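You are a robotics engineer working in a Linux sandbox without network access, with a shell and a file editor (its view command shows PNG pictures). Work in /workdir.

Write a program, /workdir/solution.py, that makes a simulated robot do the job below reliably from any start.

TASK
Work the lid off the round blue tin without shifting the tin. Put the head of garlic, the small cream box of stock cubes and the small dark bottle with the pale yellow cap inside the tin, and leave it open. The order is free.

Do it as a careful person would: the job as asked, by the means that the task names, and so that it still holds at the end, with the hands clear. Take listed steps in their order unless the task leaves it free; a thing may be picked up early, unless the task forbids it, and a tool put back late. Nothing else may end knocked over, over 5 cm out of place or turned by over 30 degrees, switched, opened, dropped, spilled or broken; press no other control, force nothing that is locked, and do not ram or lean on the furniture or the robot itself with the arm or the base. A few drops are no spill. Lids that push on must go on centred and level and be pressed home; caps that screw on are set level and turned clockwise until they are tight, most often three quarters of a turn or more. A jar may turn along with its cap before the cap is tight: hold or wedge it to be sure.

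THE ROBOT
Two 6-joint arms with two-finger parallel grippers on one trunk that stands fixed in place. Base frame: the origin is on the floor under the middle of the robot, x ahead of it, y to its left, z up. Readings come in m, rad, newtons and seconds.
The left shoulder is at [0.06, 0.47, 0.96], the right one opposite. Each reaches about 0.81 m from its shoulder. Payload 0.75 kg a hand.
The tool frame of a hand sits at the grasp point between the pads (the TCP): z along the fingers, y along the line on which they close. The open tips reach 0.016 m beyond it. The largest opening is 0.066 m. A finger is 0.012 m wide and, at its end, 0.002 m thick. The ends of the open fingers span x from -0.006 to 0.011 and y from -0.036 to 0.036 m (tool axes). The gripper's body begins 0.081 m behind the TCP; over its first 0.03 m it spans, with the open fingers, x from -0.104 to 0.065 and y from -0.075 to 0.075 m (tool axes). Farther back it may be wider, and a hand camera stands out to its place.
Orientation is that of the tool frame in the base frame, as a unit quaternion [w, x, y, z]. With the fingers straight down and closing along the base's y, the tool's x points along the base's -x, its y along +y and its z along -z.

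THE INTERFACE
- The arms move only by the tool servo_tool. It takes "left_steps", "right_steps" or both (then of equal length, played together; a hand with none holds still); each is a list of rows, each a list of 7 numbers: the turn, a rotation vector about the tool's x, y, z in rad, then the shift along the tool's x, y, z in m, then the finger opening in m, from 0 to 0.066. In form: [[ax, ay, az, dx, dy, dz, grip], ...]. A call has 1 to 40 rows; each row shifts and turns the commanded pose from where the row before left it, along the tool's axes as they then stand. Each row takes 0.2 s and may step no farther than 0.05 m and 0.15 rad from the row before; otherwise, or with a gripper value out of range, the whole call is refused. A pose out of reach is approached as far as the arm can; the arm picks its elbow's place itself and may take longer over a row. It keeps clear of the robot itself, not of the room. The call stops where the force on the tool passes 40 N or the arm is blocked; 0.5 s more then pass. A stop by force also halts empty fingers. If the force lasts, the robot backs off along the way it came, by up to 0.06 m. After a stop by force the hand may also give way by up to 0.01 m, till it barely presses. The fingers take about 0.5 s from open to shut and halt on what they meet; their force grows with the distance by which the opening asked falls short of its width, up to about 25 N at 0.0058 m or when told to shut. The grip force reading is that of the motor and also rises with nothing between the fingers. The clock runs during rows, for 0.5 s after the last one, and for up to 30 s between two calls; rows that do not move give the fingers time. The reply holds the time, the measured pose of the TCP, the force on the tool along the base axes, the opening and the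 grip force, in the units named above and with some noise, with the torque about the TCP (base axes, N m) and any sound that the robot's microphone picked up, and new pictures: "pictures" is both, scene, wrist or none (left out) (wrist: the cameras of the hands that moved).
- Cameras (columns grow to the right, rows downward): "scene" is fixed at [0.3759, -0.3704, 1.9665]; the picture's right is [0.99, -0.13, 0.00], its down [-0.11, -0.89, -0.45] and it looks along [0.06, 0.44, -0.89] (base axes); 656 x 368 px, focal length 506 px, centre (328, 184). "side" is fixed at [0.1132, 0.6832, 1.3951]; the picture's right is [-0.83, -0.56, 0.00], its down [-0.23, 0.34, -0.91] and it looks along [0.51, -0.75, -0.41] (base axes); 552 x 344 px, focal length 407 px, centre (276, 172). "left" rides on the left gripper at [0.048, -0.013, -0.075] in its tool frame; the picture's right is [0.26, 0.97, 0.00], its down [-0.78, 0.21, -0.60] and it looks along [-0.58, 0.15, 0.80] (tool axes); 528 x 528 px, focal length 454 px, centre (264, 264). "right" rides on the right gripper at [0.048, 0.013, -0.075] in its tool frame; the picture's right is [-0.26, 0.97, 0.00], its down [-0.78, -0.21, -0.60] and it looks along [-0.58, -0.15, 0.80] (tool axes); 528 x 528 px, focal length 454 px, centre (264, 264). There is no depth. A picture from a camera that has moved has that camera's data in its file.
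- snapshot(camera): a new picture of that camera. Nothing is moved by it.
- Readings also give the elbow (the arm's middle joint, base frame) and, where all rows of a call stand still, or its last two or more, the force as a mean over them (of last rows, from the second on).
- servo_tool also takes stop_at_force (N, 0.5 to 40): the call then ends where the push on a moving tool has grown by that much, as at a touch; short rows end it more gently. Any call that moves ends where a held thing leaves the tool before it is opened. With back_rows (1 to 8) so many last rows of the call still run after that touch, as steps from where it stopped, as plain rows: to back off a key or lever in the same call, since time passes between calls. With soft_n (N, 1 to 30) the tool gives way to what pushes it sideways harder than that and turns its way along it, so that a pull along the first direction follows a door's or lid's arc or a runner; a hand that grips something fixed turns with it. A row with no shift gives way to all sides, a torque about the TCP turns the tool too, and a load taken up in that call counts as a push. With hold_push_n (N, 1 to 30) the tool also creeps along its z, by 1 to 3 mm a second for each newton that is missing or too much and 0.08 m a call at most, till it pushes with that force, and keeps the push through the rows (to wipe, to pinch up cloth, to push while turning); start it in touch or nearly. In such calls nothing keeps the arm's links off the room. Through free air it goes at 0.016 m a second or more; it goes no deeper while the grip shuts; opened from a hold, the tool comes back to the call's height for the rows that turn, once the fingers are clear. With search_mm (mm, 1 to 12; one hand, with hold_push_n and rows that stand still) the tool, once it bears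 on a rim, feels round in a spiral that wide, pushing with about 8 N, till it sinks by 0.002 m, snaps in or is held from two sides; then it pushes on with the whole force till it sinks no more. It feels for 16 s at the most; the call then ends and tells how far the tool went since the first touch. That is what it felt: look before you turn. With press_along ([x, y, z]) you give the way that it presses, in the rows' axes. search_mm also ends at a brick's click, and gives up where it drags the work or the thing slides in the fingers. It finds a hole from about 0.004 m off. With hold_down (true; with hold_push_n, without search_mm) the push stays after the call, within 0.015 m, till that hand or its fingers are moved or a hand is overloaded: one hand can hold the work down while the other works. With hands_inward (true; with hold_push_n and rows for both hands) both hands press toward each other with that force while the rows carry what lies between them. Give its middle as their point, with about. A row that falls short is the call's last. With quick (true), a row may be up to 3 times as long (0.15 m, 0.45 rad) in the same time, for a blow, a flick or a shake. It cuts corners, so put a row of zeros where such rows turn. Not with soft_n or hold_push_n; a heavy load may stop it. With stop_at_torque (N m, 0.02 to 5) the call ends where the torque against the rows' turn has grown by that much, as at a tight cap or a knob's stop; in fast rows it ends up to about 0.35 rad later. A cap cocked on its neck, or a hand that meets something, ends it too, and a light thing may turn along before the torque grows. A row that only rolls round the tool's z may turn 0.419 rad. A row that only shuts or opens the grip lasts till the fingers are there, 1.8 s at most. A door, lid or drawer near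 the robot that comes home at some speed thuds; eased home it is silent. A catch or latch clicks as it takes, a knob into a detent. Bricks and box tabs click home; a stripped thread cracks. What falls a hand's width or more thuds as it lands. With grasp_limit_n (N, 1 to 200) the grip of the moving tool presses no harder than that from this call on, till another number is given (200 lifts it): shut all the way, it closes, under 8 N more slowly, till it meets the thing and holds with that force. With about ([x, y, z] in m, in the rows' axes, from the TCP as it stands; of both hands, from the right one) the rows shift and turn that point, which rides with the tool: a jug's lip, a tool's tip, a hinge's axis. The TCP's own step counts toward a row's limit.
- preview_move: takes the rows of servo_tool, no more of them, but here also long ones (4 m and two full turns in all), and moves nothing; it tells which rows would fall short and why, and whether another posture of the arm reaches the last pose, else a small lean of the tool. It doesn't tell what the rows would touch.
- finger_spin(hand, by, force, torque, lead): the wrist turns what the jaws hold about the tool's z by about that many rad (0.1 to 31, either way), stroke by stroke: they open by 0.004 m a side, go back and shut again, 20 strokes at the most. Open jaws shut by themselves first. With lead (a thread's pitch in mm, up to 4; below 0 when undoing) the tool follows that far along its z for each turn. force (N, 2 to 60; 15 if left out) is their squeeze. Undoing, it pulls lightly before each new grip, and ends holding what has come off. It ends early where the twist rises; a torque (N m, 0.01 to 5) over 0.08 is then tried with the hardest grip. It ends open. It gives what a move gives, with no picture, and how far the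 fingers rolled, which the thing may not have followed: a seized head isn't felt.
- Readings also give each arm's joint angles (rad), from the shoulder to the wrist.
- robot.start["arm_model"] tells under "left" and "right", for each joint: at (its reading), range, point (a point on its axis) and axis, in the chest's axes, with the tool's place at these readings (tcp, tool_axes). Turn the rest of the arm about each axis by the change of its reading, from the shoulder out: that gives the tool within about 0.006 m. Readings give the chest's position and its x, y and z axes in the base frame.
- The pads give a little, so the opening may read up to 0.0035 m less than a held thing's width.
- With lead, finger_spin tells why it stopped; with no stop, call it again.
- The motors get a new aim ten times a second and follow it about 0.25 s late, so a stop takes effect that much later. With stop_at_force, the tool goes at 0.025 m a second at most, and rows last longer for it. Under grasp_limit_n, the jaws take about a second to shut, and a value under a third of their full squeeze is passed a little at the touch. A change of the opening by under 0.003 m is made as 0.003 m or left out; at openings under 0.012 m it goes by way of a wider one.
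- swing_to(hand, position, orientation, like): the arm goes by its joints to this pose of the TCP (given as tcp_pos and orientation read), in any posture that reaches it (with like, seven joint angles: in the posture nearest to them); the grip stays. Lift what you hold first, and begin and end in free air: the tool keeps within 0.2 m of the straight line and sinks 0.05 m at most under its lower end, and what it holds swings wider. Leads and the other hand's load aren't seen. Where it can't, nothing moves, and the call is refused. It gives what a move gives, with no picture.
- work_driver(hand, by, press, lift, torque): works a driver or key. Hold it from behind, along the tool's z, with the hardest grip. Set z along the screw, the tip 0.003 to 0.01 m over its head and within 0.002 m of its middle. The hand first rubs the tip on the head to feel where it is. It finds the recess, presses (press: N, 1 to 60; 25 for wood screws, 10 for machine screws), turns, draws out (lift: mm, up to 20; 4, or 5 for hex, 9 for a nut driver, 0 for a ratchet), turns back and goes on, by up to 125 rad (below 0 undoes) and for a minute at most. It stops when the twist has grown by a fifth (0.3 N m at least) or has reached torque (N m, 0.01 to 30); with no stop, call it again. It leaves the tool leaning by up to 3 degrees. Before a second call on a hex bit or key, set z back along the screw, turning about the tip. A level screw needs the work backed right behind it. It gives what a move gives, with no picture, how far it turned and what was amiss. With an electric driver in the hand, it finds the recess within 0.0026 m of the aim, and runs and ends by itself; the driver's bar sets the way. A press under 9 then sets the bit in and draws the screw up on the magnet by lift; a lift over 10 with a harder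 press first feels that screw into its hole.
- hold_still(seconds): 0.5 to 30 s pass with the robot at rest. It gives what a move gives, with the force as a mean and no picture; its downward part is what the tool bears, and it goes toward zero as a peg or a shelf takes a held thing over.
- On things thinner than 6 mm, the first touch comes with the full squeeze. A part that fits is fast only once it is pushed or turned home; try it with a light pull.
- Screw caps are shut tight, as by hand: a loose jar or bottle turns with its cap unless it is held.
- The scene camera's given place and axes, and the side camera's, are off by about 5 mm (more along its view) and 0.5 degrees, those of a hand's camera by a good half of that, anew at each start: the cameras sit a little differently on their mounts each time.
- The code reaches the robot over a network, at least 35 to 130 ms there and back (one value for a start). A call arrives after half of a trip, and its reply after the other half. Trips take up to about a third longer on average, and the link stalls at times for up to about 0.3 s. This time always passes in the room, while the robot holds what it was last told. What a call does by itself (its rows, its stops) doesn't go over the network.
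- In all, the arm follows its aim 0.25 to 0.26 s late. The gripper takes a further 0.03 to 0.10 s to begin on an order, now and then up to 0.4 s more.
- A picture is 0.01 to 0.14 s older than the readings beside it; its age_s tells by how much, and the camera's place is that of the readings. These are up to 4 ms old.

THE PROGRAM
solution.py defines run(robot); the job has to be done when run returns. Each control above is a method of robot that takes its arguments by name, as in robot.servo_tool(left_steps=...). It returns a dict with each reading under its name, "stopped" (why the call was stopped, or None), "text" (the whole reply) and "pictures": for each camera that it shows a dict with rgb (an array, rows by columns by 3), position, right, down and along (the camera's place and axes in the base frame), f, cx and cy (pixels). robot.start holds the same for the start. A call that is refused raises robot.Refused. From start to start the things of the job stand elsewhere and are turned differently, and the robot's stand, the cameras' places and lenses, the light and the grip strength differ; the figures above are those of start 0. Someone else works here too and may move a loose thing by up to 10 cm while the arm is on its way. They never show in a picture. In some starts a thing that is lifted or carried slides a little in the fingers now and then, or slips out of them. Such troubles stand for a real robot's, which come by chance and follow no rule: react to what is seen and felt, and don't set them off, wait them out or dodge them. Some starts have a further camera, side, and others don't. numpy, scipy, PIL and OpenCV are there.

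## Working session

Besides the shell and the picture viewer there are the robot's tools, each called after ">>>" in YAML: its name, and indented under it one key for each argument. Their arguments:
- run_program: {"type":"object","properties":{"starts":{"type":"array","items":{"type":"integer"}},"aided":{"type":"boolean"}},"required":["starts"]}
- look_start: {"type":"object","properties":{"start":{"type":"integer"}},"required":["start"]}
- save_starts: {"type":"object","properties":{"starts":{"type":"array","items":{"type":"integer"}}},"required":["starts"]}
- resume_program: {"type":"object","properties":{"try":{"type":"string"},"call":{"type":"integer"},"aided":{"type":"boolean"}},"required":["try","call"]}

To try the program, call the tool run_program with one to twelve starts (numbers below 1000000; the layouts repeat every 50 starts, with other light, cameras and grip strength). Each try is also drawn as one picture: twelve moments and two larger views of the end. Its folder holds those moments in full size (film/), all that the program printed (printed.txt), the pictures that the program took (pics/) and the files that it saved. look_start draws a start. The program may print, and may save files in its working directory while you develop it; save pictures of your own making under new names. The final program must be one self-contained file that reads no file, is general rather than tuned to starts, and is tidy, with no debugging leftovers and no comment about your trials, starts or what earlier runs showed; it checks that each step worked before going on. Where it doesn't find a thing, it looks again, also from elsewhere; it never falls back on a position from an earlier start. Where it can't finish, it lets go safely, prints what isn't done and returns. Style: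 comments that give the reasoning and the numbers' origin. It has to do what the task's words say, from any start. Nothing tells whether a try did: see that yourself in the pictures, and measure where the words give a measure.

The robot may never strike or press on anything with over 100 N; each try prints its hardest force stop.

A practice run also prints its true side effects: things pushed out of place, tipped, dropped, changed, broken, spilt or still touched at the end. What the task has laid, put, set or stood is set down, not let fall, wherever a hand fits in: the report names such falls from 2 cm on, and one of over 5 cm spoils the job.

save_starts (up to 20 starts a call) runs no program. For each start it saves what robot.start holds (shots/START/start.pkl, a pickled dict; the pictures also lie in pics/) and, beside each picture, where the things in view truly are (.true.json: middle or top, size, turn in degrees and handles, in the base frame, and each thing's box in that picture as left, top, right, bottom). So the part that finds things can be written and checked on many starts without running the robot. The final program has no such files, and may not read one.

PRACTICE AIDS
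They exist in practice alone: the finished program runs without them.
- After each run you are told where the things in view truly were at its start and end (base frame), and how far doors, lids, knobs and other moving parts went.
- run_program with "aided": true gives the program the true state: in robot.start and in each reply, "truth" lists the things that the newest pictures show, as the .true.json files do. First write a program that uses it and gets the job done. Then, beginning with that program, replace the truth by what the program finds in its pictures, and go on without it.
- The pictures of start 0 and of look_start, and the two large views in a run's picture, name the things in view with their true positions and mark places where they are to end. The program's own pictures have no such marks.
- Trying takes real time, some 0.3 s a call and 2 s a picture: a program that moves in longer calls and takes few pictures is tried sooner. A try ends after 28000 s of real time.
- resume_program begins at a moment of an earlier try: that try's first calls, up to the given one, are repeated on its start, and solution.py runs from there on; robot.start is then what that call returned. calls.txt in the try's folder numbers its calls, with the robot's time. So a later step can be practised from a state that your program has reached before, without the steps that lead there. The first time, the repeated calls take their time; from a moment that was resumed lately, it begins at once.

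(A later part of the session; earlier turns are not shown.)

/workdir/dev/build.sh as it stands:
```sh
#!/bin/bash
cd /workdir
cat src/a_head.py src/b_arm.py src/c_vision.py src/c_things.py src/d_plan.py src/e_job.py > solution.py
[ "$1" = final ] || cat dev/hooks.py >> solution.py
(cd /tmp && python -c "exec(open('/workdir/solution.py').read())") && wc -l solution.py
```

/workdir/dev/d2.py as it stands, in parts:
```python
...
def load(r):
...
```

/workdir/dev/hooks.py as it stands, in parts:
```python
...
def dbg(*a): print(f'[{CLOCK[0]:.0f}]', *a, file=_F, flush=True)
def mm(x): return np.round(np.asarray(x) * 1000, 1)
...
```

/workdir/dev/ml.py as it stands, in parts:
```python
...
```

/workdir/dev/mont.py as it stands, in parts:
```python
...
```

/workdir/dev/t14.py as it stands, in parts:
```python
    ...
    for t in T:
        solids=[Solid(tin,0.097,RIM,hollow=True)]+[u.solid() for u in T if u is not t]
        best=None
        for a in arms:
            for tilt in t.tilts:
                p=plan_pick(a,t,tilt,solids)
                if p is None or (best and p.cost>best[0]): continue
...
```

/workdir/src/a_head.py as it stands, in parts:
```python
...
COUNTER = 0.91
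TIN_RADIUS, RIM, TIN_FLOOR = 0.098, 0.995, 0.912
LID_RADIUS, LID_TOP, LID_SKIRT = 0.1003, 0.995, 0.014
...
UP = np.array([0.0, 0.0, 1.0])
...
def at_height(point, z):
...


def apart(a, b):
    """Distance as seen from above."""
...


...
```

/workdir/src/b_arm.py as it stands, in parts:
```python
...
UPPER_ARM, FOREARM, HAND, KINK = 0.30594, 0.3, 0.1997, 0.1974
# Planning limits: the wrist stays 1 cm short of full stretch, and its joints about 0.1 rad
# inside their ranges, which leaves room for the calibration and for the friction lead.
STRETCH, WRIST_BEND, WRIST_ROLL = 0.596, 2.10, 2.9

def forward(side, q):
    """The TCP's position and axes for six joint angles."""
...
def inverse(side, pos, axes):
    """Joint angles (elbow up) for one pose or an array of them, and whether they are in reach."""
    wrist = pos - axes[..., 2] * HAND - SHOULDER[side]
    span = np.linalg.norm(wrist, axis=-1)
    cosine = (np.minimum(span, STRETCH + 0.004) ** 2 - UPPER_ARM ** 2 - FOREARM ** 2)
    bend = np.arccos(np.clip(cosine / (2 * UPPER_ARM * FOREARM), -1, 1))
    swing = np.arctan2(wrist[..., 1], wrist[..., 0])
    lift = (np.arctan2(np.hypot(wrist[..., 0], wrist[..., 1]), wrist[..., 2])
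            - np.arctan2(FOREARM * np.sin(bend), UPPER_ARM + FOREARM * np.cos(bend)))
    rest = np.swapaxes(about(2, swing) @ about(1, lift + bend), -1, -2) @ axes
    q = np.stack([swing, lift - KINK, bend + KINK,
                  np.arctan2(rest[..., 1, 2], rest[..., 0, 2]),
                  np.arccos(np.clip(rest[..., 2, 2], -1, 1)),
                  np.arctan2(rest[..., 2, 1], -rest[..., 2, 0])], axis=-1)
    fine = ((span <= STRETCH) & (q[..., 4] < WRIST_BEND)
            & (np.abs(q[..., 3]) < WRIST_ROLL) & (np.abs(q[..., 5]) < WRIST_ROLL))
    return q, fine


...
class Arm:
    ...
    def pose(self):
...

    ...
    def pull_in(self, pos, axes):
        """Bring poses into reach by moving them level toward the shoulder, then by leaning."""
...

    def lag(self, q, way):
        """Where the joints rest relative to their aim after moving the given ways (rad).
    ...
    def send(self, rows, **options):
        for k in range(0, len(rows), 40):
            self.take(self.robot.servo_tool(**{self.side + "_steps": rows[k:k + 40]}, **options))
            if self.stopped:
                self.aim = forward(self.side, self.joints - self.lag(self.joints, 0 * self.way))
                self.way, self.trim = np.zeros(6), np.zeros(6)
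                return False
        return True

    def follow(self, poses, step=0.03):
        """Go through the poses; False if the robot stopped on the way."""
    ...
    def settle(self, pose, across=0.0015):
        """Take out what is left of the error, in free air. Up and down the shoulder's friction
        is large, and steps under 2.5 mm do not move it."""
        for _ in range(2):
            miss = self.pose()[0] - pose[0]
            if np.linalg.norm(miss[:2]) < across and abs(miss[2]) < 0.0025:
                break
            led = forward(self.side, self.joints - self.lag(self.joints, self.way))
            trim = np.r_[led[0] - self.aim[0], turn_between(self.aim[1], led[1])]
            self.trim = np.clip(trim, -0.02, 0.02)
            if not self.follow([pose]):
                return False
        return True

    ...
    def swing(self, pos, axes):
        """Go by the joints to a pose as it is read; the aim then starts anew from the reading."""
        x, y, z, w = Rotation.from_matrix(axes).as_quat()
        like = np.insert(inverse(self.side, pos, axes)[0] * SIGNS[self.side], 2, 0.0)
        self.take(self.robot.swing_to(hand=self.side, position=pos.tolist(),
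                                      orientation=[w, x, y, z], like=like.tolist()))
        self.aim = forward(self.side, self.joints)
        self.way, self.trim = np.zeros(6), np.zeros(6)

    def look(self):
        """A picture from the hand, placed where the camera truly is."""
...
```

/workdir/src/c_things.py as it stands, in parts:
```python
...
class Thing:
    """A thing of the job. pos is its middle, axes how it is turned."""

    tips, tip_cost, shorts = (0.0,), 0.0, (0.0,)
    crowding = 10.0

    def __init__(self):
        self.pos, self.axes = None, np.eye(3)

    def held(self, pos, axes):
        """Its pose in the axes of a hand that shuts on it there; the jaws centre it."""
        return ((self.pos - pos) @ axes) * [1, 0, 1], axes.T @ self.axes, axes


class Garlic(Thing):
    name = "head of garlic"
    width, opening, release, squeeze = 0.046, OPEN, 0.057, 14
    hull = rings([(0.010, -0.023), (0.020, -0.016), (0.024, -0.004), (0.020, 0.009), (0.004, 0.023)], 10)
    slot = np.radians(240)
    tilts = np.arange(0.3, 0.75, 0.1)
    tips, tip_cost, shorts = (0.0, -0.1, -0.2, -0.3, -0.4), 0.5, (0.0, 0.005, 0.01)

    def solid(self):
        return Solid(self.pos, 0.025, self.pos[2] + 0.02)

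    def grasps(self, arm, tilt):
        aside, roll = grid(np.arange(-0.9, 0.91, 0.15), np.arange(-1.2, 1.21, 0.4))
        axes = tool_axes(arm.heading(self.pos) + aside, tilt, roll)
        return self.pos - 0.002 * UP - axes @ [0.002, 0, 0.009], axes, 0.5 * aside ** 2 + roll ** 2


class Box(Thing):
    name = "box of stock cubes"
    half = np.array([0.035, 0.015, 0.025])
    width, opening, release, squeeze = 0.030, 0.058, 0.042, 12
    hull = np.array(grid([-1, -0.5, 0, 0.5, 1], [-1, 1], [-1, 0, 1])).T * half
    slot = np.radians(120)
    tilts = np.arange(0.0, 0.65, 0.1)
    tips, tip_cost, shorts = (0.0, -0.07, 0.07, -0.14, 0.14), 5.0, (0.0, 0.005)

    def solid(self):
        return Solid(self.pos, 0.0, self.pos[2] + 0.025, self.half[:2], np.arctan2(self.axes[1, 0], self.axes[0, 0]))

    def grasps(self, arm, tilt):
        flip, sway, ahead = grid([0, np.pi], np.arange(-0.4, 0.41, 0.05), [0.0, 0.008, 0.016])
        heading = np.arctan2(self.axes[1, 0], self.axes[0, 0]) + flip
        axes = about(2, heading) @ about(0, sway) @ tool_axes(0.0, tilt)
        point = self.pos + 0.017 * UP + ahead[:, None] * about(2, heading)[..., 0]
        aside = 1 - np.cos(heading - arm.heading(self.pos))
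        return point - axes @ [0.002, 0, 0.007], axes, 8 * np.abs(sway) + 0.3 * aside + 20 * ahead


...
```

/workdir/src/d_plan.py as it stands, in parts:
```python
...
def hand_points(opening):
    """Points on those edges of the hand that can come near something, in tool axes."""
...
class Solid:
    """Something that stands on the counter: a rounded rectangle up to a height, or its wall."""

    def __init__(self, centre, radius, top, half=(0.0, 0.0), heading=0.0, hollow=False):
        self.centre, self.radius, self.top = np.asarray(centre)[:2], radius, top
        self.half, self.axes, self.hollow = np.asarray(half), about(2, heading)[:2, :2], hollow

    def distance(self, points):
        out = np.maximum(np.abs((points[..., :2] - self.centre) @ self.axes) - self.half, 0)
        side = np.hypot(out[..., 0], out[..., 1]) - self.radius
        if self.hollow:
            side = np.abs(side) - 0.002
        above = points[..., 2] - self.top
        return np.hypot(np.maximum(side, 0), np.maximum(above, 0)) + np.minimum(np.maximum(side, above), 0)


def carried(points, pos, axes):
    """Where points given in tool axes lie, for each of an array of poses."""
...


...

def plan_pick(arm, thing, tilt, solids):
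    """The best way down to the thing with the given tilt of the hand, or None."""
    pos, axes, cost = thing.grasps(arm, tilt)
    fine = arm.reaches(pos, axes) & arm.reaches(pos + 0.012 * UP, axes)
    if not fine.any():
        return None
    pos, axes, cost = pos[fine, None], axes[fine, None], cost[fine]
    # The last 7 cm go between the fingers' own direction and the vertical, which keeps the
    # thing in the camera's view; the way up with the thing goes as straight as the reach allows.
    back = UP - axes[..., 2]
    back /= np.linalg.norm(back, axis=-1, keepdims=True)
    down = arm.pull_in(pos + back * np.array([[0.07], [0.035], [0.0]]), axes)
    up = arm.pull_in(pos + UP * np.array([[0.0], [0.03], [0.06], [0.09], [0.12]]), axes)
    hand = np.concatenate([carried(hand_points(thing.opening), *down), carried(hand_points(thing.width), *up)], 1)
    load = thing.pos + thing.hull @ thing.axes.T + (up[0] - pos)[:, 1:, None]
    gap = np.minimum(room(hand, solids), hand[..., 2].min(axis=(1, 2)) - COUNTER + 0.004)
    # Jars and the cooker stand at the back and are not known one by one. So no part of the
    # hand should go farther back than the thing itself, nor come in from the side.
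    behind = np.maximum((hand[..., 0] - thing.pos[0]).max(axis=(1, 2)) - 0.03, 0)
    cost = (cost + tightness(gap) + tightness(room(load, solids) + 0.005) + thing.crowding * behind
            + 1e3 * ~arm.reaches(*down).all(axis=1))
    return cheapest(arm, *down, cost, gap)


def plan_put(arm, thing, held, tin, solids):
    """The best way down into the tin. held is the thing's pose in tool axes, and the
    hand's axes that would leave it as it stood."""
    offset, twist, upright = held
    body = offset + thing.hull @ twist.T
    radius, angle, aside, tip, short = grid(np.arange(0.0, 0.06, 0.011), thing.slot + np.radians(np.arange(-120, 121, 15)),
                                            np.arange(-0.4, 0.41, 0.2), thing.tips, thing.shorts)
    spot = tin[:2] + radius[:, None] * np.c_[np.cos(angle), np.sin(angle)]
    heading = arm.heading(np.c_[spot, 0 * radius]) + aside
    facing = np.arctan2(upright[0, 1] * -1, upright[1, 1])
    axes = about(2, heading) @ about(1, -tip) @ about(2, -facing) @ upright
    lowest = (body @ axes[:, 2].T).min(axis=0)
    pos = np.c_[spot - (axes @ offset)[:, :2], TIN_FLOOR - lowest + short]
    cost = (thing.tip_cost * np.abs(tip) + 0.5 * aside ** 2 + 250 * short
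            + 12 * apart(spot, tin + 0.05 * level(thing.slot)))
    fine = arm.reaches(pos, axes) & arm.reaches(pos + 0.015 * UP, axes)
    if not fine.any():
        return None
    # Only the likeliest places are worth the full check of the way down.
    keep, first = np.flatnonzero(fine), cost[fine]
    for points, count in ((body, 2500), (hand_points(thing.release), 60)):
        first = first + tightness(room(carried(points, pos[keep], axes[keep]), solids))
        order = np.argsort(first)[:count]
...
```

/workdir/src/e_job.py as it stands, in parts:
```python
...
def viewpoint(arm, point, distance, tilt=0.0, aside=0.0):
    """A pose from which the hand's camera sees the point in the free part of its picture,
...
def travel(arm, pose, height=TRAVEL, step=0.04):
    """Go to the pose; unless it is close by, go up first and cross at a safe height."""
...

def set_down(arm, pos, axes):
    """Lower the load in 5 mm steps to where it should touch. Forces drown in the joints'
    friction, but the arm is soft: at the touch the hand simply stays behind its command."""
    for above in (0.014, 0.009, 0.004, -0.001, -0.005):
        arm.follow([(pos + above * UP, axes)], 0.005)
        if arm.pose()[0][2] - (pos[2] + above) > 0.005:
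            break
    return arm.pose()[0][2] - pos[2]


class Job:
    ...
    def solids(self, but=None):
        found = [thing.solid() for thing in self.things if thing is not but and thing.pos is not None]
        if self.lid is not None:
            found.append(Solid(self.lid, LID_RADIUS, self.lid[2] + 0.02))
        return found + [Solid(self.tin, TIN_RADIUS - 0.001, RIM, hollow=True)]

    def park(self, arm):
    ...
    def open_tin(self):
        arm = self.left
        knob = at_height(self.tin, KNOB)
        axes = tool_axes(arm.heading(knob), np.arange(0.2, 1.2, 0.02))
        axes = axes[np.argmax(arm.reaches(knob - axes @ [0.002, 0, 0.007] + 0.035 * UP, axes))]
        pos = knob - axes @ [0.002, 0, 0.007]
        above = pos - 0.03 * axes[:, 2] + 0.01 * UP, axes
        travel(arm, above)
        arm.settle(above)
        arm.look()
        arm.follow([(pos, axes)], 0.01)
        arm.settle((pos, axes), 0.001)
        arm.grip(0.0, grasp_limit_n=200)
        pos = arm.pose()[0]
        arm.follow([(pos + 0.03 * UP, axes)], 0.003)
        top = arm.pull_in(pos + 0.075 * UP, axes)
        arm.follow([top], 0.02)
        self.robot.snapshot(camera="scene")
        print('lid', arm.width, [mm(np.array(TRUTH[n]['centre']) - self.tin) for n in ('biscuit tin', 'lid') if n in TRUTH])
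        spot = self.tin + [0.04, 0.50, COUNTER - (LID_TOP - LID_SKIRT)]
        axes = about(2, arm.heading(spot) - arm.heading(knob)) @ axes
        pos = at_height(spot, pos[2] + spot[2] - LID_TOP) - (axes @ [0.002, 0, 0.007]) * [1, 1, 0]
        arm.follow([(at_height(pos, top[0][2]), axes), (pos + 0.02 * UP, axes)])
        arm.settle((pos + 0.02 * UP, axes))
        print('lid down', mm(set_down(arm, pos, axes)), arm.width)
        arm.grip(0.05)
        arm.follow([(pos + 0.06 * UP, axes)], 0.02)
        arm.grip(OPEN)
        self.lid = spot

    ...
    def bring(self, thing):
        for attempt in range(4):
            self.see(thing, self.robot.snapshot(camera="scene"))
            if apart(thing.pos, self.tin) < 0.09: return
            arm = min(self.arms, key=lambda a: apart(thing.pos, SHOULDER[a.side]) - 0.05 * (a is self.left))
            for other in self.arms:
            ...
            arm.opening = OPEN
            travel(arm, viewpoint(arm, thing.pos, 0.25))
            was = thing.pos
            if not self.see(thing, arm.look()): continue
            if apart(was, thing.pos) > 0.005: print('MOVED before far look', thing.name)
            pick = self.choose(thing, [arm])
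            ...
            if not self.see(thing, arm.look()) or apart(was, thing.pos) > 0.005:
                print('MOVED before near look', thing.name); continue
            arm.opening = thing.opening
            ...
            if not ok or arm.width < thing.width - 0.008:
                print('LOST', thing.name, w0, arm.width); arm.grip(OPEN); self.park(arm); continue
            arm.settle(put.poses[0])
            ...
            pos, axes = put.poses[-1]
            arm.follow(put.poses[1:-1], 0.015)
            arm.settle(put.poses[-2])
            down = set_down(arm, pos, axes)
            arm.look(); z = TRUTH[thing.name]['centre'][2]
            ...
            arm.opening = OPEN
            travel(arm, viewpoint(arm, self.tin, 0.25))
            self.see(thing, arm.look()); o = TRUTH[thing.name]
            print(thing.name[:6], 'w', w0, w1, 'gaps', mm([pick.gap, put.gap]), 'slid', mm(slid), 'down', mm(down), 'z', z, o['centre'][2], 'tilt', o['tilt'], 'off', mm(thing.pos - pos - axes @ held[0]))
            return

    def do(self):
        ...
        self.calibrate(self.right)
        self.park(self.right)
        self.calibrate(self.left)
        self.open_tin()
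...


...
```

```bash
cd /workdir/src; python - <<'EOF'
s=open('d_plan.py').read()
s=s.replace("250 * short","150 * short").replace("12 * apart(spot","thing.slot_cost * apart(spot")
open('d_plan.py','w').write(s)
s=open('c_things.py').read()
s=s.replace("0.5, (0.0, 0.005, 0.01)","0.5, (0.0, 0.007, 0.013)").replace("    crowding = 10.0\n","    crowding, slot_cost = 10.0, 15.0\n").replace("    slot = np.radians(120)\n","    slot, slot_cost = np.radians(115), 40.0\n")
open('c_things.py','w').write(s)
s=open('e_job.py').read()
s=s.replace("def set_down(arm, pos, axes):","def set_down(arm, pos, axes, beyond=True):").replace("    for above in (0.014, 0.009, 0.004, -0.001, -0.005):","    for above in (0.014, 0.009, 0.004, -0.001, -0.005)[:4 + beyond]:")
s=s.replace("down = set_down(arm, pos, axes)","down = set_down(arm, pos, axes, put.short == 0)").replace("'gaps', mm([pick.gap, put.gap])","'gaps', mm([pick.gap, put.gap, put.short])")
s=s.replace("        self.park(self.right)\n","        travel(self.right, viewpoint(self.right, self.things[1].pos, 0.22, 0.85)); self.right.look()\n        self.park(self.right)\n")
open('e_job.py','w').write(s)
EOF
cd /workdir; dev/build.sh; python dev/t14.py | cut -c1-160 | sed -n '3p;5p;9p;12p;17p;21,22p'
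```

```text
887 solution.py
 2 | l  0.5+ 4.1 t34>45>34 g 35,  6 s 5 r22@ 115 | r  0.8+ 1.7 t17> 6> 6 g 16, 10 s 0 r44@-135 | l  0.0+ 1.2 t60>65>60 g 91, 15 s 0 r55@  30 0.9s
 4 | l  0.7+ 1.0 t 6> 6> 6 g 36, 23 s 0 r33@ 115 | r  0.4+ 7.7 t40>34>34 g 15,  0 s 0 r55@-135 | l  0.0+ 0.6 t43>43>43 g 55, 19 s 0 r55@   0 1.6s
 8 | l  0.3+ 2.6 t34>41>30 g 35, 10 s 0 r22@ 130 | r  0.5+ 8.3 t34>28>17 g 15,  2 s13 r44@-135 | l  0.0+ 0.8 t60>67>60 g 91, 16 s 0 r55@   0 0.8s
11 | l  9.9+ 2.2 t20>31>22 g  1, 15 s 0 r33@ 100 | r  0.8+ 1.4 t17> 9> 0 g 16, 12 s 0 r44@-120 | l  0.3+ 0.6 t43>46>43 g 24, 19 s 0 r55@   0 1.6s
16 | l  0.7+ 1.1 t11>11>11 g 36, 19 s 0 r33@ 115 | r  0.5+ 4.9 t34>21>11 g 15,  6 s13 r44@-105 | l  0.0+ 0.6 t43>43>43 g 56, 20 s 0 r55@   0 1.5s
 x | l  2.0+ 7.9 t36>54>44 g 28,  2 s 5 r22@ 175 | r  0.5+ 2.8 t40>23>23 g 15, 10 s 0 r55@  -0 | l  0.1+ 1.5 t63>63>63 g 44, 17 s 0 r44@  75 0.7s
 y | l  2.1+ 1.2 t19>25>19 g 31, 17 s 0 r33@ 115 | r  0.5+ 7.8 t40>41>34 g 15,  0 s 0 r55@-120 | l  0.0+ 0.5 t46>49>46 g 54, 21 s 0 r55@   0 0.9s
```

>>> run_program:
  starts: [0,4,10]
  aided: true

```text
start 0: the program ran to its end; ended at 173 s after 117 calls; force stops 1, the hardest at 40 N; side effects: head of garlic was let fall 4 cm into its place; picture: runs/011_start0/film.png
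truly, at the start (base frame, m): biscuit tin middle [0.49, 0.03, 0.952], turned -90.0 degrees; bottle of vanilla essence middle [0.748, 0.17, 0.965], turned 18.0 degrees; head of garlic middle [0.371, -0.126, 0.933], turned 113.0 degrees; box of stock cubes middle [0.407, 0.257, 0.935], turned -114.0 degrees; lid middle [0.49, 0.03, 0.998], turned -90.0 degrees; rice cooker lever middle [0.533, -0.362, 0.974], slid to -0.0 (shut 0.0, open 0.016); rice cooker lid middle [0.69, -0.34, 1.135], turned -90.0 degrees; rice cooker pot middle [0.69, -0.34, 1.033], turned -90.0 degrees; rice cooker middle [0.684, -0.341, 1.005], turned -82.0 degrees
truly, at the end (base frame, m): biscuit tin middle [0.487, 0.023, 0.952], turned -92.0 degrees; bottle of vanilla essence middle [0.545, 0.018, 0.969], turned 21.0 degrees; head of garlic middle [0.458, 0.001, 0.937], turned 131.0 degrees; box of stock cubes middle [0.473, 0.055, 0.939], turned 123.0 degrees; rice cooker lever middle [0.533, -0.362, 0.974], slid to -0.0 (shut 0.0, open 0.016); lid middle [0.534, 0.529, 0.93], turned -36.0 degrees
truly, parts that move: rice cooker lever slides from 0 (shut) to 16 (open) mm: -0 at the start, -0 to -0 on the way, -0 at the end; third counter drawer slides from 0 (shut) to 370 (open) mm: 0 at the start, 0 to 0 on the way, 0 at the end; fourth counter drawer slides from 0 (shut) to 370 (open) mm: 0 at the start, 0 to 0 on the way, 0 at the end; second counter drawer slides from 0 (shut) to 370 (open) mm: 0 at the start, 0 to 0 on the way, 0 at the end
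lid 0.0202 [array([  2.,  -3., -43.]), array([-16.,  12.,  67.])]
lid down 3.6 0.0202
box of w 0.0291 0.0291 gaps [35.8 18.5  0. ] slid [-0.5 -0.1  0.1] down 2.0 z 0.939 0.939 tilt 0 off [ 1.9 -1.9  2. ]
STOP 123.1 servo_tool stopped in row 2 (right hand): the force on the tool passed its limit at 40 N (the readings are from after the stop); the commanded pose is now the measured one
head o w 0.0444 0.0443 gaps [15.1  0.3  0. ] slid [-0.4  0.3 -2.1] down 43.3 z 0.981 0.937 tilt 46 off [-4.5 18.6  1.1]
bottle w 0.0212 0.0212 gaps [86. 19.  0.] slid [1.6 0.  1.6] down 4.4 z 0.969 0.969 tilt 0 off [1.9 2.2 2. ]

start 4: the program ran to its end; ended at 173 s after 122 calls; force stops 1, the hardest at 40 N; side effects: head of garlic was let fall 4 cm into its place; picture: runs/011_start4/film.png
truly, at the start (base frame, m): biscuit tin middle [0.44, 0.08, 0.952], turned -90.0 degrees; bottle of vanilla essence middle [0.613, 0.181, 0.965], turned -39.0 degrees; head of garlic middle [0.379, -0.168, 0.933], turned 16.0 degrees; box of stock cubes middle [0.436, 0.269, 0.935], turned 126.0 degrees; lid middle [0.44, 0.08, 0.998], turned -90.0 degrees; rice cooker lever middle [0.483, -0.312, 0.974], slid to -0.0 (shut 0.0, open 0.016); rice cooker lid middle [0.64, -0.29, 1.135], turned -90.0 degrees; rice cooker pot middle [0.64, -0.29, 1.033], turned -90.0 degrees; rice cooker middle [0.634, -0.291, 1.005], turned -82.0 degrees
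truly, at the end (base frame, m): biscuit tin middle [0.438, 0.077, 0.952], turned -89.0 degrees; bottle of vanilla essence middle [0.497, 0.079, 0.969], turned -42.0 degrees; head of garlic middle [0.421, 0.034, 0.937], turned 37.0 degrees; box of stock cubes middle [0.424, 0.107, 0.939], turned 126.0 degrees; lid middle [0.483, 0.577, 0.93], turned -30.0 degrees; rice cooker lever middle [0.483, -0.312, 0.974], slid to -0.0 (shut 0.0, open 0.016); rice cooker lid middle [0.64, -0.29, 1.135], turned -90.0 degrees
truly, parts that move: rice cooker lever slides from 0 (shut) to 16 (open) mm: -0 at the start, -0 to -0 on the way, -0 at the end; third counter drawer slides from 0 (shut) to 370 (open) mm: 0 at the start, 0 to 0 on the way, 0 at the end
lid 0.0201 [array([  0.,   1., -43.]), array([-9.,  8., 80.])]
lid down 1.0 0.0201
box of w 0.0291 0.0294 gaps [36.3 23.7  0. ] slid [ 1.3 -0.1 -0.3] down -0.1 z 0.939 0.939 tilt 0 off [-0.1  1.1  2. ]
STOP 121.2 servo_tool stopped in row 2 (right hand): the force on the tool passed its limit at 40 N (the readings are from after the stop); the commanded pose is now the measured one
head o w 0.0468 0.0468 gaps [15.1  0.9  0. ] slid [ 1.   0.8 -1.9] down 47.0 z 0.983 0.937 tilt 46 off [19.9 -7.1  2. ]
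bottle w 0.0207 0.0207 gaps [54.7 19.9  0. ] slid [ 2.1 -0.7  0.2] down 3.8 z 0.969 0.969 tilt 0 off [ 2. -1.  2.]

start 10: the program ran to its end; ended at 175 s after 123 calls; force stops 0; side effects: none; picture: runs/011_start10/film.png
truly, at the start (base frame, m): biscuit tin middle [0.49, -0.07, 0.952], turned -90.0 degrees; bottle of vanilla essence middle [0.673, 0.055, 0.965], turned -91.0 degrees; head of garlic middle [0.362, -0.237, 0.933], turned 173.0 degrees; box of stock cubes middle [0.495, 0.258, 0.935], turned 98.0 degrees; lid middle [0.49, -0.07, 0.998], turned -90.0 degrees
truly, at the end (base frame, m): biscuit tin middle [0.488, -0.071, 0.952], turned -90.0 degrees; bottle of vanilla essence middle [0.545, -0.071, 0.969], turned -88.0 degrees; head of garlic middle [0.454, -0.108, 0.937], turned 156.0 degrees; box of stock cubes middle [0.477, -0.054, 0.939], turned 129.0 degrees; rice cooker lever middle [0.533, -0.462, 0.974], slid to -0.0 (shut 0.0, open 0.016); lid middle [0.53, 0.43, 0.93], turned -44.0 degrees; rice cooker lid middle [0.69, -0.44, 1.135], turned -90.0 degrees
truly, parts that move: rice cooker lever slides from 0 (shut) to 16 (open) mm: -0 at the start, -0 to -0 on the way, -0 at the end; third counter drawer slides from 0 (shut) to 370 (open) mm: 0 at the start, 0 to 0 on the way, 0 at the end
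lid 0.0198 [array([ -2.,  -1., -43.]), array([-15.,  12.,  72.])]
lid down 4.2 0.0198
box of w 0.0293 0.0293 gaps [35.   8.4  0. ] slid [ 3.4 -1.4  4. ] down 7.1 z 0.944 0.939 tilt 0 off [ 1.1 -0.9 -2.7]
head o w 0.0456 0.0448 gaps [16.2  7.3  0. ] slid [-1.3 -1.  -4.1] down -3.2 z 0.937 0.937 tilt 26 off [ 2.9  0.9 -0. ]
bottle w 0.0205 0.0205 gaps [51.4 13.4  0. ] slid [-0.5  0.9 -0.3] down 1.1 z 0.969 0.969 tilt 0 off [ 0. -1.  2.]
```

```bash
cd /workdir; grep -n -B8 -A6 STOP runs/011_start4/dbg.txt | cut -c1-150; python - <<'EOF'
import pickle
for i,e in enumerate(pickle.load(open('runs/011_start4/log.pkl','rb'))): print(i,e['cam'][0],e['tag'].split('>')[-2],end=' | ')
EOF
python dev/ml.py 6 0.6 '#4,#11,#12,#13,#14,#15,#16,#18,#19,#20,#21,#22,#23,#25,#26,#27,#28,#29,#30' 011_start4
```

```text
47-[107]   go r [ 375.5 -170.4  939.2] tilt 40 err [ 1.2 -4.3 -0.5] [-0.2 -0.1 -0.7] trim [ 2.7 -2.2 -3. ] w 0.066
48-[108]   go r [ 375.5 -170.4  939.2] tilt 40 err [0.7 0.9 0.6] [ 0.1 -0.   0.2] trim [ 3.8 -6.4 -3.5] w 0.066
49-[112]   go r [ 375.6 -168.7 1059.8] tilt 40 err [-0.7  3.3  0.1] [-0.   0.4  0. ] trim [ 3.8 -6.4 -3.5] w 0.0468
50-[114]   go r [ 398.9   38.9 1049.8] tilt 40 err [ 1.9  3.  -4.8] [-0.4  0.1  0.4] trim [ 3.8 -6.4 -3.5] w 0.0468
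51-[115]   go r [ 398.9   38.9 1049.8] tilt 40 err [ 1.2  1.1 -3.7] [-0.4  0.3 -0.2] trim [ 5.7 -3.4 -8.3] w 0.0468
52-[116]   go r [ 398.9   38.9 1049.8] tilt 40 err [-1.1  0.7 -0.8] [-0.6  0.1 -0.1] trim [  7.   -2.2 -11.9] w 0.0468
53-[119]   go r [398.9  38.9 961.8] tilt 43 err [ 2.7  1.3 27.2] [ 1.9 -2.6  0.9] trim [  7.   -2.2 -11.9] w 0.0468
54-[120]   go r [398.9  38.9 961.8] tilt 44 err [ 3.6  1.3 25.9] [ 2.2 -3.4  0.2] trim [ 9.6 -0.7 15.4] w 0.0468
55:[121] STOP servo_tool stopped in row 2 (right hand): the force on the tool passed its limit at 40 N (the readings are from after the stop); the com
56-[121]   go r [398.9  38.9 961.8] tilt 45 err [ 3.3  2.4 28.1] [ 2.4 -4.  -0. ] trim [0. 0. 0.] w 0.0468
57-[123]   go r [398.9  38.9 955.8] tilt 44 err [ 3.1  2.2 33. ] [ 2.3 -3.   1.2] trim [0. 0. 0.] w 0.0468
58-[127]   go r [ 398.9   38.9 1049.8] tilt 39 err [ 2.2  0.5 -5.7] [-0.2  0.6 -0.2] trim [0. 0. 0.] w 0.0567
59-[129]   go r [ 367.7   -1.3 1114.4] tilt 22 err [ 2.  -0.2 -5.1] [-0.2  0.4 -0.1] trim [0. 0. 0.] w 0.0657
60-[133]   go r [ 270. -520. 1170.] tilt 7 err [ 3.3  0.1 -4.7] [ 1.2  0.9 -0.2] trim [0. 0. 0.] w 0.0657
61-[136]   go l [ 528.   210.5 1099.2] tilt 14 err [-1.  -0.2  1. ] [-0.6  0.3 -0. ] trim [-0.3  0.  -7.7] w 0.066
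0 s run | 1 r look | 2 r look | 3 r look | 4 r look | 5 l look | 6 l look | 7 l look | 8 l look | 9 s do | 10 s do | 11 l look | 12 l look | 13 l look | 14 l look | 15 l look | 16 l look | 17 s do | 18 r look | 19 r look | 20 r look | 21 r look | 22 r look | 23 r look | 24 s do | 25 l look | 26 l look | 27 l look | 28 l look | 29 l look | 30 l look | 31 s run | 19
```

View /workdir/dev/m.png

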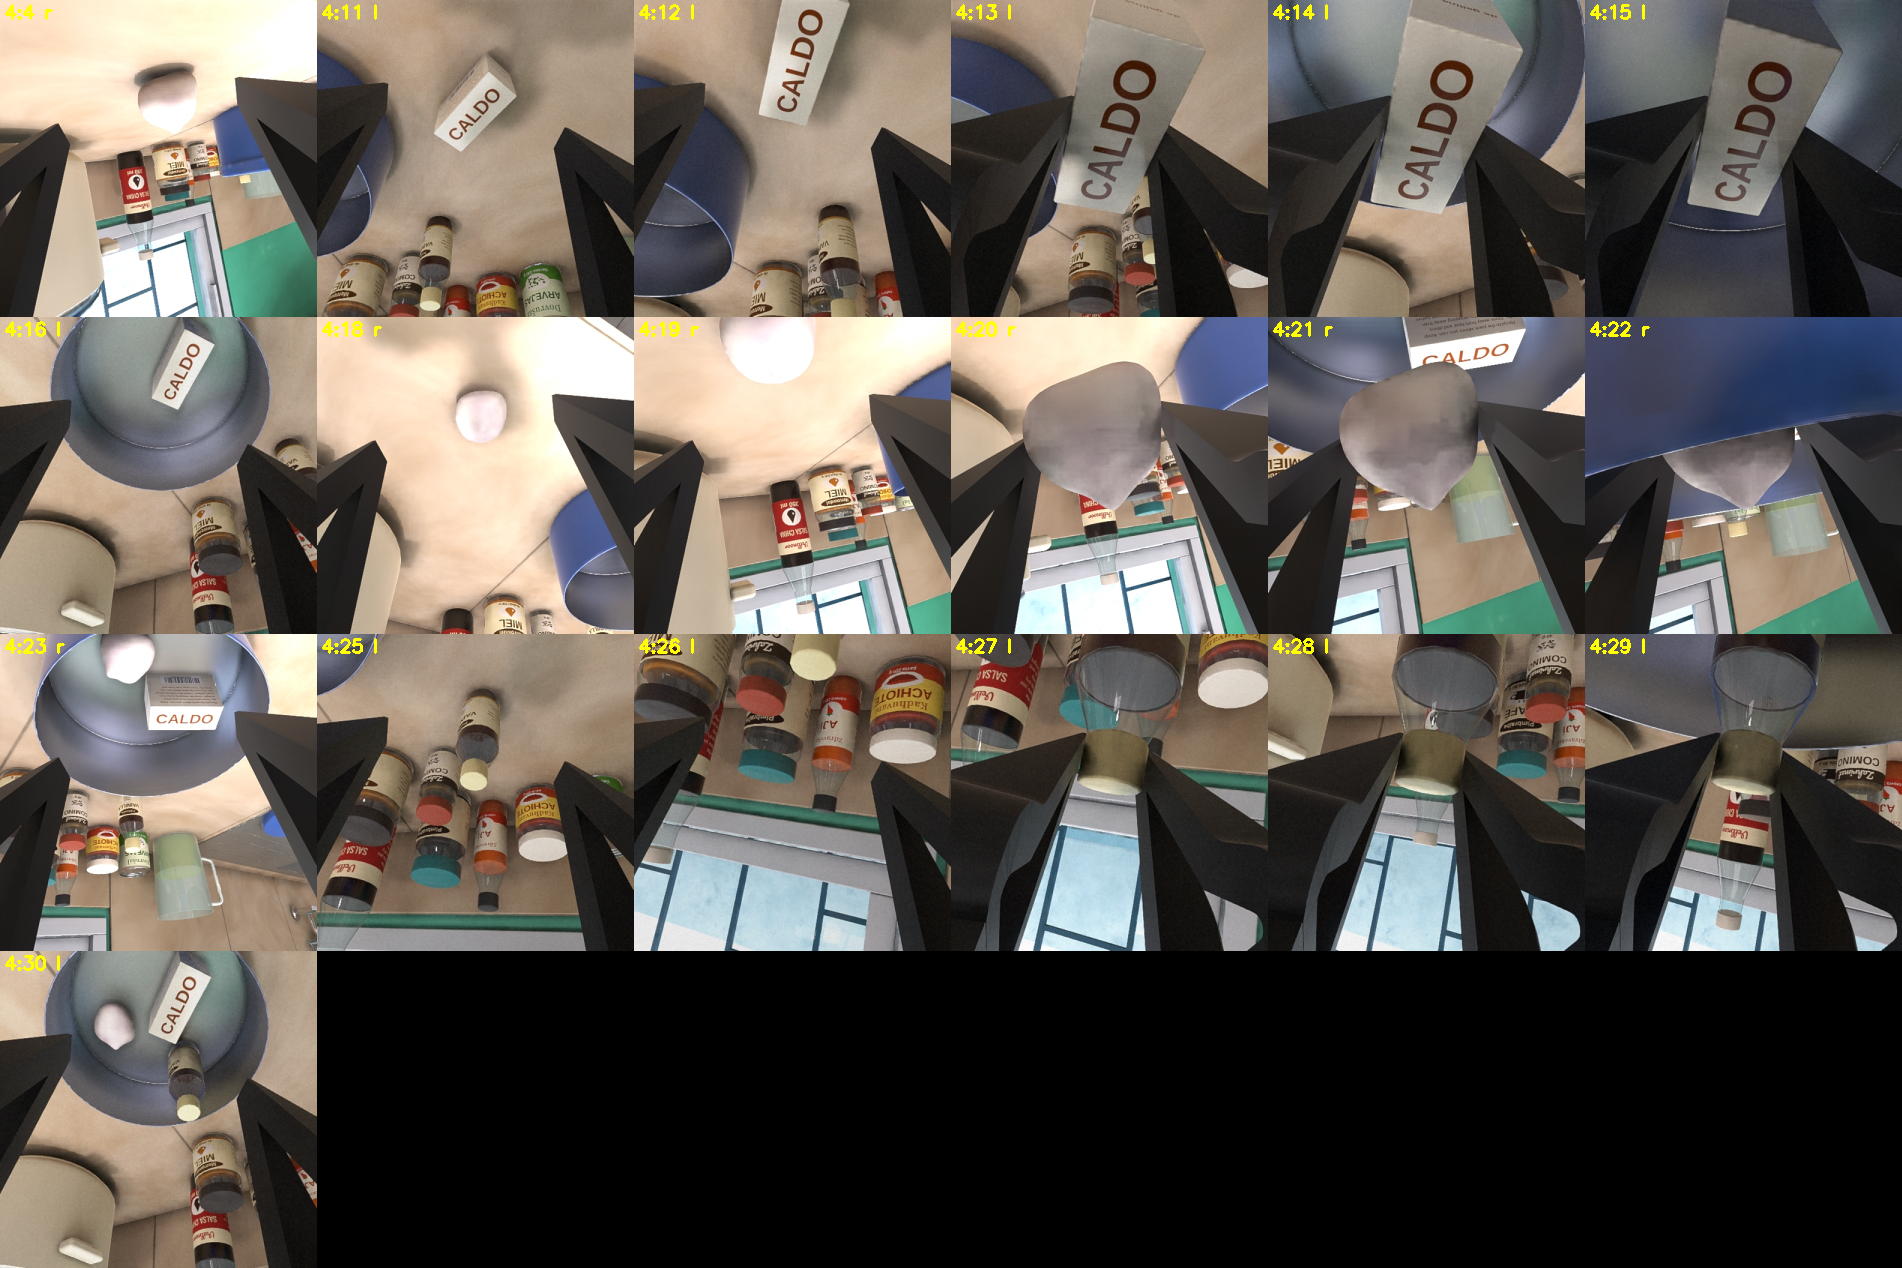

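```bash
cd /workdir/src; python - <<'EOF'
s=open('a_head.py').read()
s=s.replace("0.098, 0.995, 0.912","0.098, 0.995, 0.914")
open('a_head.py','w').write(s)
s=open('b_arm.py').read()
s=s.replace("self.aim = forward(self.side, self.joints - self.lag(self.joints, 0 * self.way))","self.aim = forward(self.side, self.joints)")
s=s.replace('''        is large, and steps under 2.5 mm do not move it."""
        for _ in range(2):
            miss = self.pose()[0] - pose[0]
            if np.linalg.norm(miss[:2]) < across and abs(miss[2]) < 0.0025:
                break
''','''        is large, and steps under 2.5 mm do not move it. Free moves end within 1 cm, so a hand
        that stays higher than that rests on something and must not be pushed on."""
        for _ in range(2):
            miss = self.pose()[0] - pose[0]
            if miss[2] > 0.011:
                return False
            if np.linalg.norm(miss[:2]) < across and abs(miss[2]) < 0.0025:
                break
''')
open('b_arm.py','w').write(s)
s=open('d_plan.py').read()
s=s.replace('''    """Something that stands on the counter: a rounded rectangle up to a height, or its wall."""''','''    """Something that stands on the counter: a rounded rectangle up to a height. A hollow one
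    is a wall 24 mm thick, so that a hand which cuts through it has points well inside it."""''')
s=s.replace("side = np.abs(side) - 0.002","side = np.abs(side + 0.012) - 0.012")
a=s.index("    # The last 7 cm");b=s.index("    up = arm.pull_in")
s=s[:a]+'''    # The way in starts 7.5 cm back, where the camera has the whole thing in view; the way up
    # with the thing goes as straight as the reach allows.
    back = axes @ [0.012, 0.0, -0.075]
    down = arm.pull_in(pos + back * np.array([[1.0], [0.4], [0.0]]) + UP * np.array([[0.0], [0.008], [0.0]]), axes)
'''+s[b:]
s=s.replace("def plan_pick(arm, thing, tilt, solids):","def plan_pick(arm, thing, tilt, tin, solids):").replace("    pos, axes, cost = thing.grasps(arm, tilt)\n","    solids = solids + [Solid(tin, TIN_RADIUS, RIM)]\n    pos, axes, cost = thing.grasps(arm, tilt)\n")
s=s.replace("    offset, twist, upright = held\n","    solids = solids + [Solid(tin, TIN_RADIUS + 0.022, RIM, hollow=True)]\n    offset, twist, upright = held\n")
s=s.replace("    hand = np.concatenate([carried(hand_points(thing.opening), *down),","    over = arm.pull_in(down[0][:, :1] + 0.05 * UP, down[1][:, :1])\n    hand = np.concatenate([carried(hand_points(thing.opening), *over), carried(hand_points(thing.opening), *down),")
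open('d_plan.py','w').write(s)
s=open('e_job.py').read()
s=s.replace("return found + [Solid(self.tin, TIN_RADIUS - 0.001, RIM, hollow=True)]","return found").replace("plan_pick(arm, thing, tilt, solids)","plan_pick(arm, thing, tilt, self.tin, solids)")
s=s.replace("        travel(self.right, viewpoint(self.right, self.things[1].pos, 0.22, 0.85)); self.right.look()\n        self.park(self.right)\n","        travel(self.right, viewpoint(self.right, at_height(self.tin + [-0.06, -0.2, 0], COUNTER), 0.42)); self.right.look()\n        self.park(self.right)\n        for d in ([0.04, 0.48, 0], [0.06, 0.2, 0]):\n            travel(self.left, viewpoint(self.left, at_height(self.tin + d, COUNTER), 0.42)); self.left.look()\n")
s=s.replace("""            arm.follow(put.poses[1:-1], 0.015)
            arm.settle(put.poses[-2])
""","""            for pose in put.poses[1:-1]:
                arm.follow([pose], 0.012)
                if arm.pose()[0][2] - pose[0][2] > 0.009: print('BLOCKED', mm(arm.pose()[0] - pose[0]), mm(pose[0] - pos)); break
            else: arm.settle(put.poses[-2])
""")
s=s.replace("viewpoint(arm, thing.pos, 0.25))","viewpoint(arm, thing.pos, 0.27))").replace("viewpoint(arm, self.tin, 0.25))","viewpoint(arm, at_height(self.tin, 0.96), 0.30))")
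s=s.replace("print('MOVED before far look', thing.name)","print('MOVED before far look', thing.name, mm(thing.pos - was))").replace("print('MOVED before near look', thing.name)","print('MOVED before near look', thing.name, mm(thing.pos - was))")
s=s.replace("print('LOST', thing.name, w0, arm.width)","print('LOST', thing.name, w0, arm.width, CLOCK); arm.look()")
s=s.replace("        print('lid', arm.width, [mm(np.array(TRUTH[n]['centre']) - self.tin) for n in ('biscuit tin', 'lid') if n in TRUTH])\n","        if 'biscuit tin' in TRUTH: print('tin', mm(np.array(TRUTH['biscuit tin']['centre']) - self.tin + [0, 0, 0.043]), arm.width, end=' ')\n")
s=s.replace("print(thing.name[:6], 'w', w0, w1, 'gaps', mm([pick.gap, put.gap, put.short]), 'slid', mm(slid), 'down', mm(down), 'z', z, o['centre'][2], 'tilt', o['tilt'], 'off', mm(thing.pos - pos - axes @ held[0]))","dbg('PUT', thing.name[:6], 'w', w0, w1, 'gaps', mm([pick.gap, put.gap, put.short]), 'slid', mm(slid), 'down', mm(down), 'fell', mm(z - o['centre'][2]), 'tilt', o['tilt'], 'off', mm(thing.pos - pos - axes @ held[0]))")
open('e_job.py','w').write(s)
s=open('c_things.py').read()
s=s.replace("0.5, (0.0, 0.007, 0.013)","0.5, (0.0, 0.005, 0.01, 0.014)").replace("tips, tip_cost, shorts = (0.0, -0.1, -0.2, -0.3, -0.4)","tips, tip_cost, shorts = np.arange(0.1, -0.5, -0.05)").replace("tilts = np.arange(0.3, 0.75, 0.1)","tilts = np.arange(0.2, 0.75, 0.1)").replace("5.0, (0.0, 0.005)","5.0, (0.0, 0.005, 0.01)")
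open('c_things.py','w').write(s)
EOF
cd /workdir; sed -i 's/solids=\[Solid(tin,0.097,RIM,hollow=True)\]+/solids=/; s/plan_pick(a,t,tilt,solids)/plan_pick(a,t,tilt,tin,solids)/; s/for a in arms:/for a in arms[isinstance(t,Garlic):][:1]:/' dev/t14.py; dev/build.sh; python dev/t14.py | cut -c1-160
```

```text
897 solution.py
 0 | l  0.9+ 1.1 t11>22>11 g 36, 20 s 0 r33@ 115 | r  0.5+ 6.0 t40>27>17 g 15,  3 s10 r44@-120 | l  0.0+ 0.7 t63>63>63 g 79, 19 s 0 r55@   0 1.5s
 1 | l  0.8+ 1.1 t11>11>11 g 36, 20 s 0 r33@ 115 | r  0.7+ 7.8 t17>30>20 g 16,  2 s14 r44@-135 | l  0.0+ 0.5 t52>52>52 g 72, 19 s 0 r55@   0 1.9s
 2 | l  0.7+ 3.8 t29>43>33 g 35,  9 s10 r33@ 115 | r  0.8+ 1.1 t11>14>14 g 17, 16 s 0 r55@-120 | l  0.0+ 0.9 t60>74>60 g 91, 16 s 0 r44@ -30 1.9s
 3 | l  0.4+ 3.0 t29>39>29 g 35,  8 s 5 r33@ 130 | r  0.8+ 1.7 t11> 5> 6 g 17,  9 s 0 r55@-135 | l  0.0+ 0.7 t52>64>52 g 77, 14 s 0 r44@   0 1.7s
 4 | l  0.7+ 0.9 t 0> 0> 0 g 37, 15 s 0 r44@ 115 | r  0.8+ 7.0 t17>33>23 g 16,  3 s10 r33@-105 | l  0.0+ 0.5 t43>43>43 g 55, 21 s 0 r55@   0 1.9s
 5 | l  0.8+ 1.6 t23>31>23 g 26, 11 s 0 r33@ 115 | r  0.9+ 1.1 t11> 5>14 g 17, 16 s 0 r55@-120 | l  0.1+ 0.5 t52>57>52 g 44, 20 s 0 r55@   0 2.1s
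 6 | l  0.7+ 1.6 t23>31>23 g 35, 11 s 0 r33@ 115 | r  0.9+ 1.0 t11> 6>14 g 17, 16 s 0 r55@-120 | l  0.0+ 0.5 t52>57>52 g 71, 20 s 0 r55@   0 2.2s
 7 | l  1.2+ 1.0 t 6> 6> 6 g 21, 15 s 0 r44@ 115 | r  0.8+ 6.2 t17>32>23 g 16,  4 s10 r33@-120 | l  0.0+ 0.4 t40>40>40 g 85, 20 s 0 r44@   0 2.1s
 8 | l  0.4+ 2.9 t23>39>27 g 35, 11 s 5 r33@ 130 | r  0.5+ 6.6 t34>28>17 g 15,  3 s10 r44@-135 | l  0.0+ 0.6 t54>68>54 g 92, 19 s 0 r44@ -15 1.2s
 9 | l  0.7+ 1.6 t23>31>23 g 35, 11 s 0 r33@ 115 | r  0.8+ 1.0 t11> 6>14 g 17, 16 s 0 r55@-120 | l  0.0+ 0.5 t52>57>52 g 92, 20 s 0 r55@   0 2.2s
10 | l  0.6+ 3.0 t29>39>29 g 35,  8 s 5 r33@ 130 | r  0.8+ 1.7 t11> 5> 6 g 17,  9 s 0 r55@-135 | l  0.0+ 0.8 t60>73>60 g 52, 17 s 0 r44@ -15 1.7s
11 | l  8.8+ 2.2 t20>29>22 g  2, 13 s 0 r33@ 115 | r  0.8+ 1.3 t11> 9> 3 g 17, 14 s 0 r44@-105 | l  0.2+ 0.5 t46>48>46 g 24, 22 s 0 r55@   0 2.2s
12 | l  0.6+ 1.6 t23>31>19 g 35, 16 s 0 r33@ 115 | r  0.8+ 2.4 t23>18> 6 g 16,  7 s 0 r44@-120 | l  0.0+ 0.5 t54>56>54 g 76, 21 s 0 r55@   0 1.9s
13 | l  0.8+ 1.0 t 6> 6> 6 g 25, 15 s 0 r44@ 115 | r  0.7+ 6.5 t29>32>23 g 16,  3 s10 r33@-120 | l  0.1+ 0.4 t40>40>40 g 52, 20 s 0 r44@   0 2.1s
14 | l  0.7+ 1.0 t11>22>11 g 36, 22 s 0 r33@ 115 | r  0.8+ 1.2 t11> 9> 3 g 17, 12 s 0 r44@-120 | l  0.0+ 0.5 t49>49>49 g 74, 22 s 0 r55@   0 2.1s
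15 | l  0.8+ 1.1 t11>11>11 g 36, 20 s 0 r33@ 115 | r  0.8+ 7.6 t17>30>20 g 16,  2 s14 r44@-135 | l  0.0+ 0.5 t49>49>49 g 65, 20 s 0 r55@   0 2.2s
16 | l  0.7+ 1.1 t11>11>11 g 36, 21 s 0 r33@ 115 | r  0.5+ 3.2 t34>19> 9 g 15,  5 s 0 r44@-105 | l  0.0+ 0.5 t43>43>43 g 56, 20 s 0 r55@   0 2.2s
17 | l  0.7+ 1.0 t11>22>11 g 36, 22 s 0 r33@ 115 | r  1.1+ 1.2 t11> 9> 3 g 17, 13 s 0 r44@-120 | l  0.1+ 0.5 t49>49>49 g 35, 22 s 0 r55@   0 2.0s
18 | l  0.5+ 1.6 t23>31>19 g 35, 16 s 0 r33@ 115 | r  0.7+ 2.4 t23>18> 6 g 16,  7 s 0 r44@-120 | l  0.2+ 0.5 t54>56>54 g 25, 20 s 0 r55@  -0 1.7s
19 | l  0.8+ 0.9 t 0>10> 0 g 37, 15 s 0 r44@ 115 | r  0.7+ 2.1 t34>21>11 g 15, 10 s 0 r33@-105 | l  0.0+ 0.5 t43>43>43 g 91, 21 s 0 r55@   0 2.4s
 x | l  2.0+14.1 t36>53>44 g 28, -1 s10 r44@ 160 | r  0.6+ 1.8 t34>17> 9 g 15, 22 s 0 r33@  -0 | l  0.1+ 1.7 t63>63>63 g 44, 17 s 0 r55@  90 1.5s
 y | l  2.1+ 1.1 t19>25>19 g 31, 19 s 0 r33@ 115 | r  0.6+68.0 t34>49>40 g 15, -9 s 5 r33@-135 | l  0.0+ 0.5 t49>49>49 g 53, 22 s 0 r55@   0 1.1s
```

```bash
cd /workdir; python - <<'EOF'
import pickle
d=pickle.load(open('shots/0/start.pkl','rb'))
m=d['arm_model']['right']; print([ (j['range']) for j in (m['joints'] if isinstance(m,dict) else m)])
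EOF
sed -i 's/STRETCH, WRIST_BEND, WRIST_ROLL = 0.596/STRETCH, WRIST_BEND, WRIST_ROLL = 0.600/; s/the wrist stays 1 cm short/the wrist stays 6 mm short/; s/STRETCH + 0.004/STRETCH + 0.002/' src/b_arm.py; dev/build.sh
```

```text
897 solution.py
Traceback (most recent call last):
  File "<stdin>", line 3, in <module>
KeyError: 'joints'
```

```bash
cd /workdir; python - <<'EOF'
import pickle
d=pickle.load(open('shots/0/start.pkl','rb'))
m=d['arm_model']['right']; print(m.keys(), m['range'])
EOF
```

```text
dict_keys(['at', 'range', 'point', 'axis', 'slides', 'tcp', 'tool_axes']) [[-3.05433, 3.05433], [-1.81514, 1.22173], [0.0, 0.0], [0.03491, 3.10669], [-3.05433, 3.05433], [-1.8326, 2.19911], [-3.05433, 3.05433]]
```

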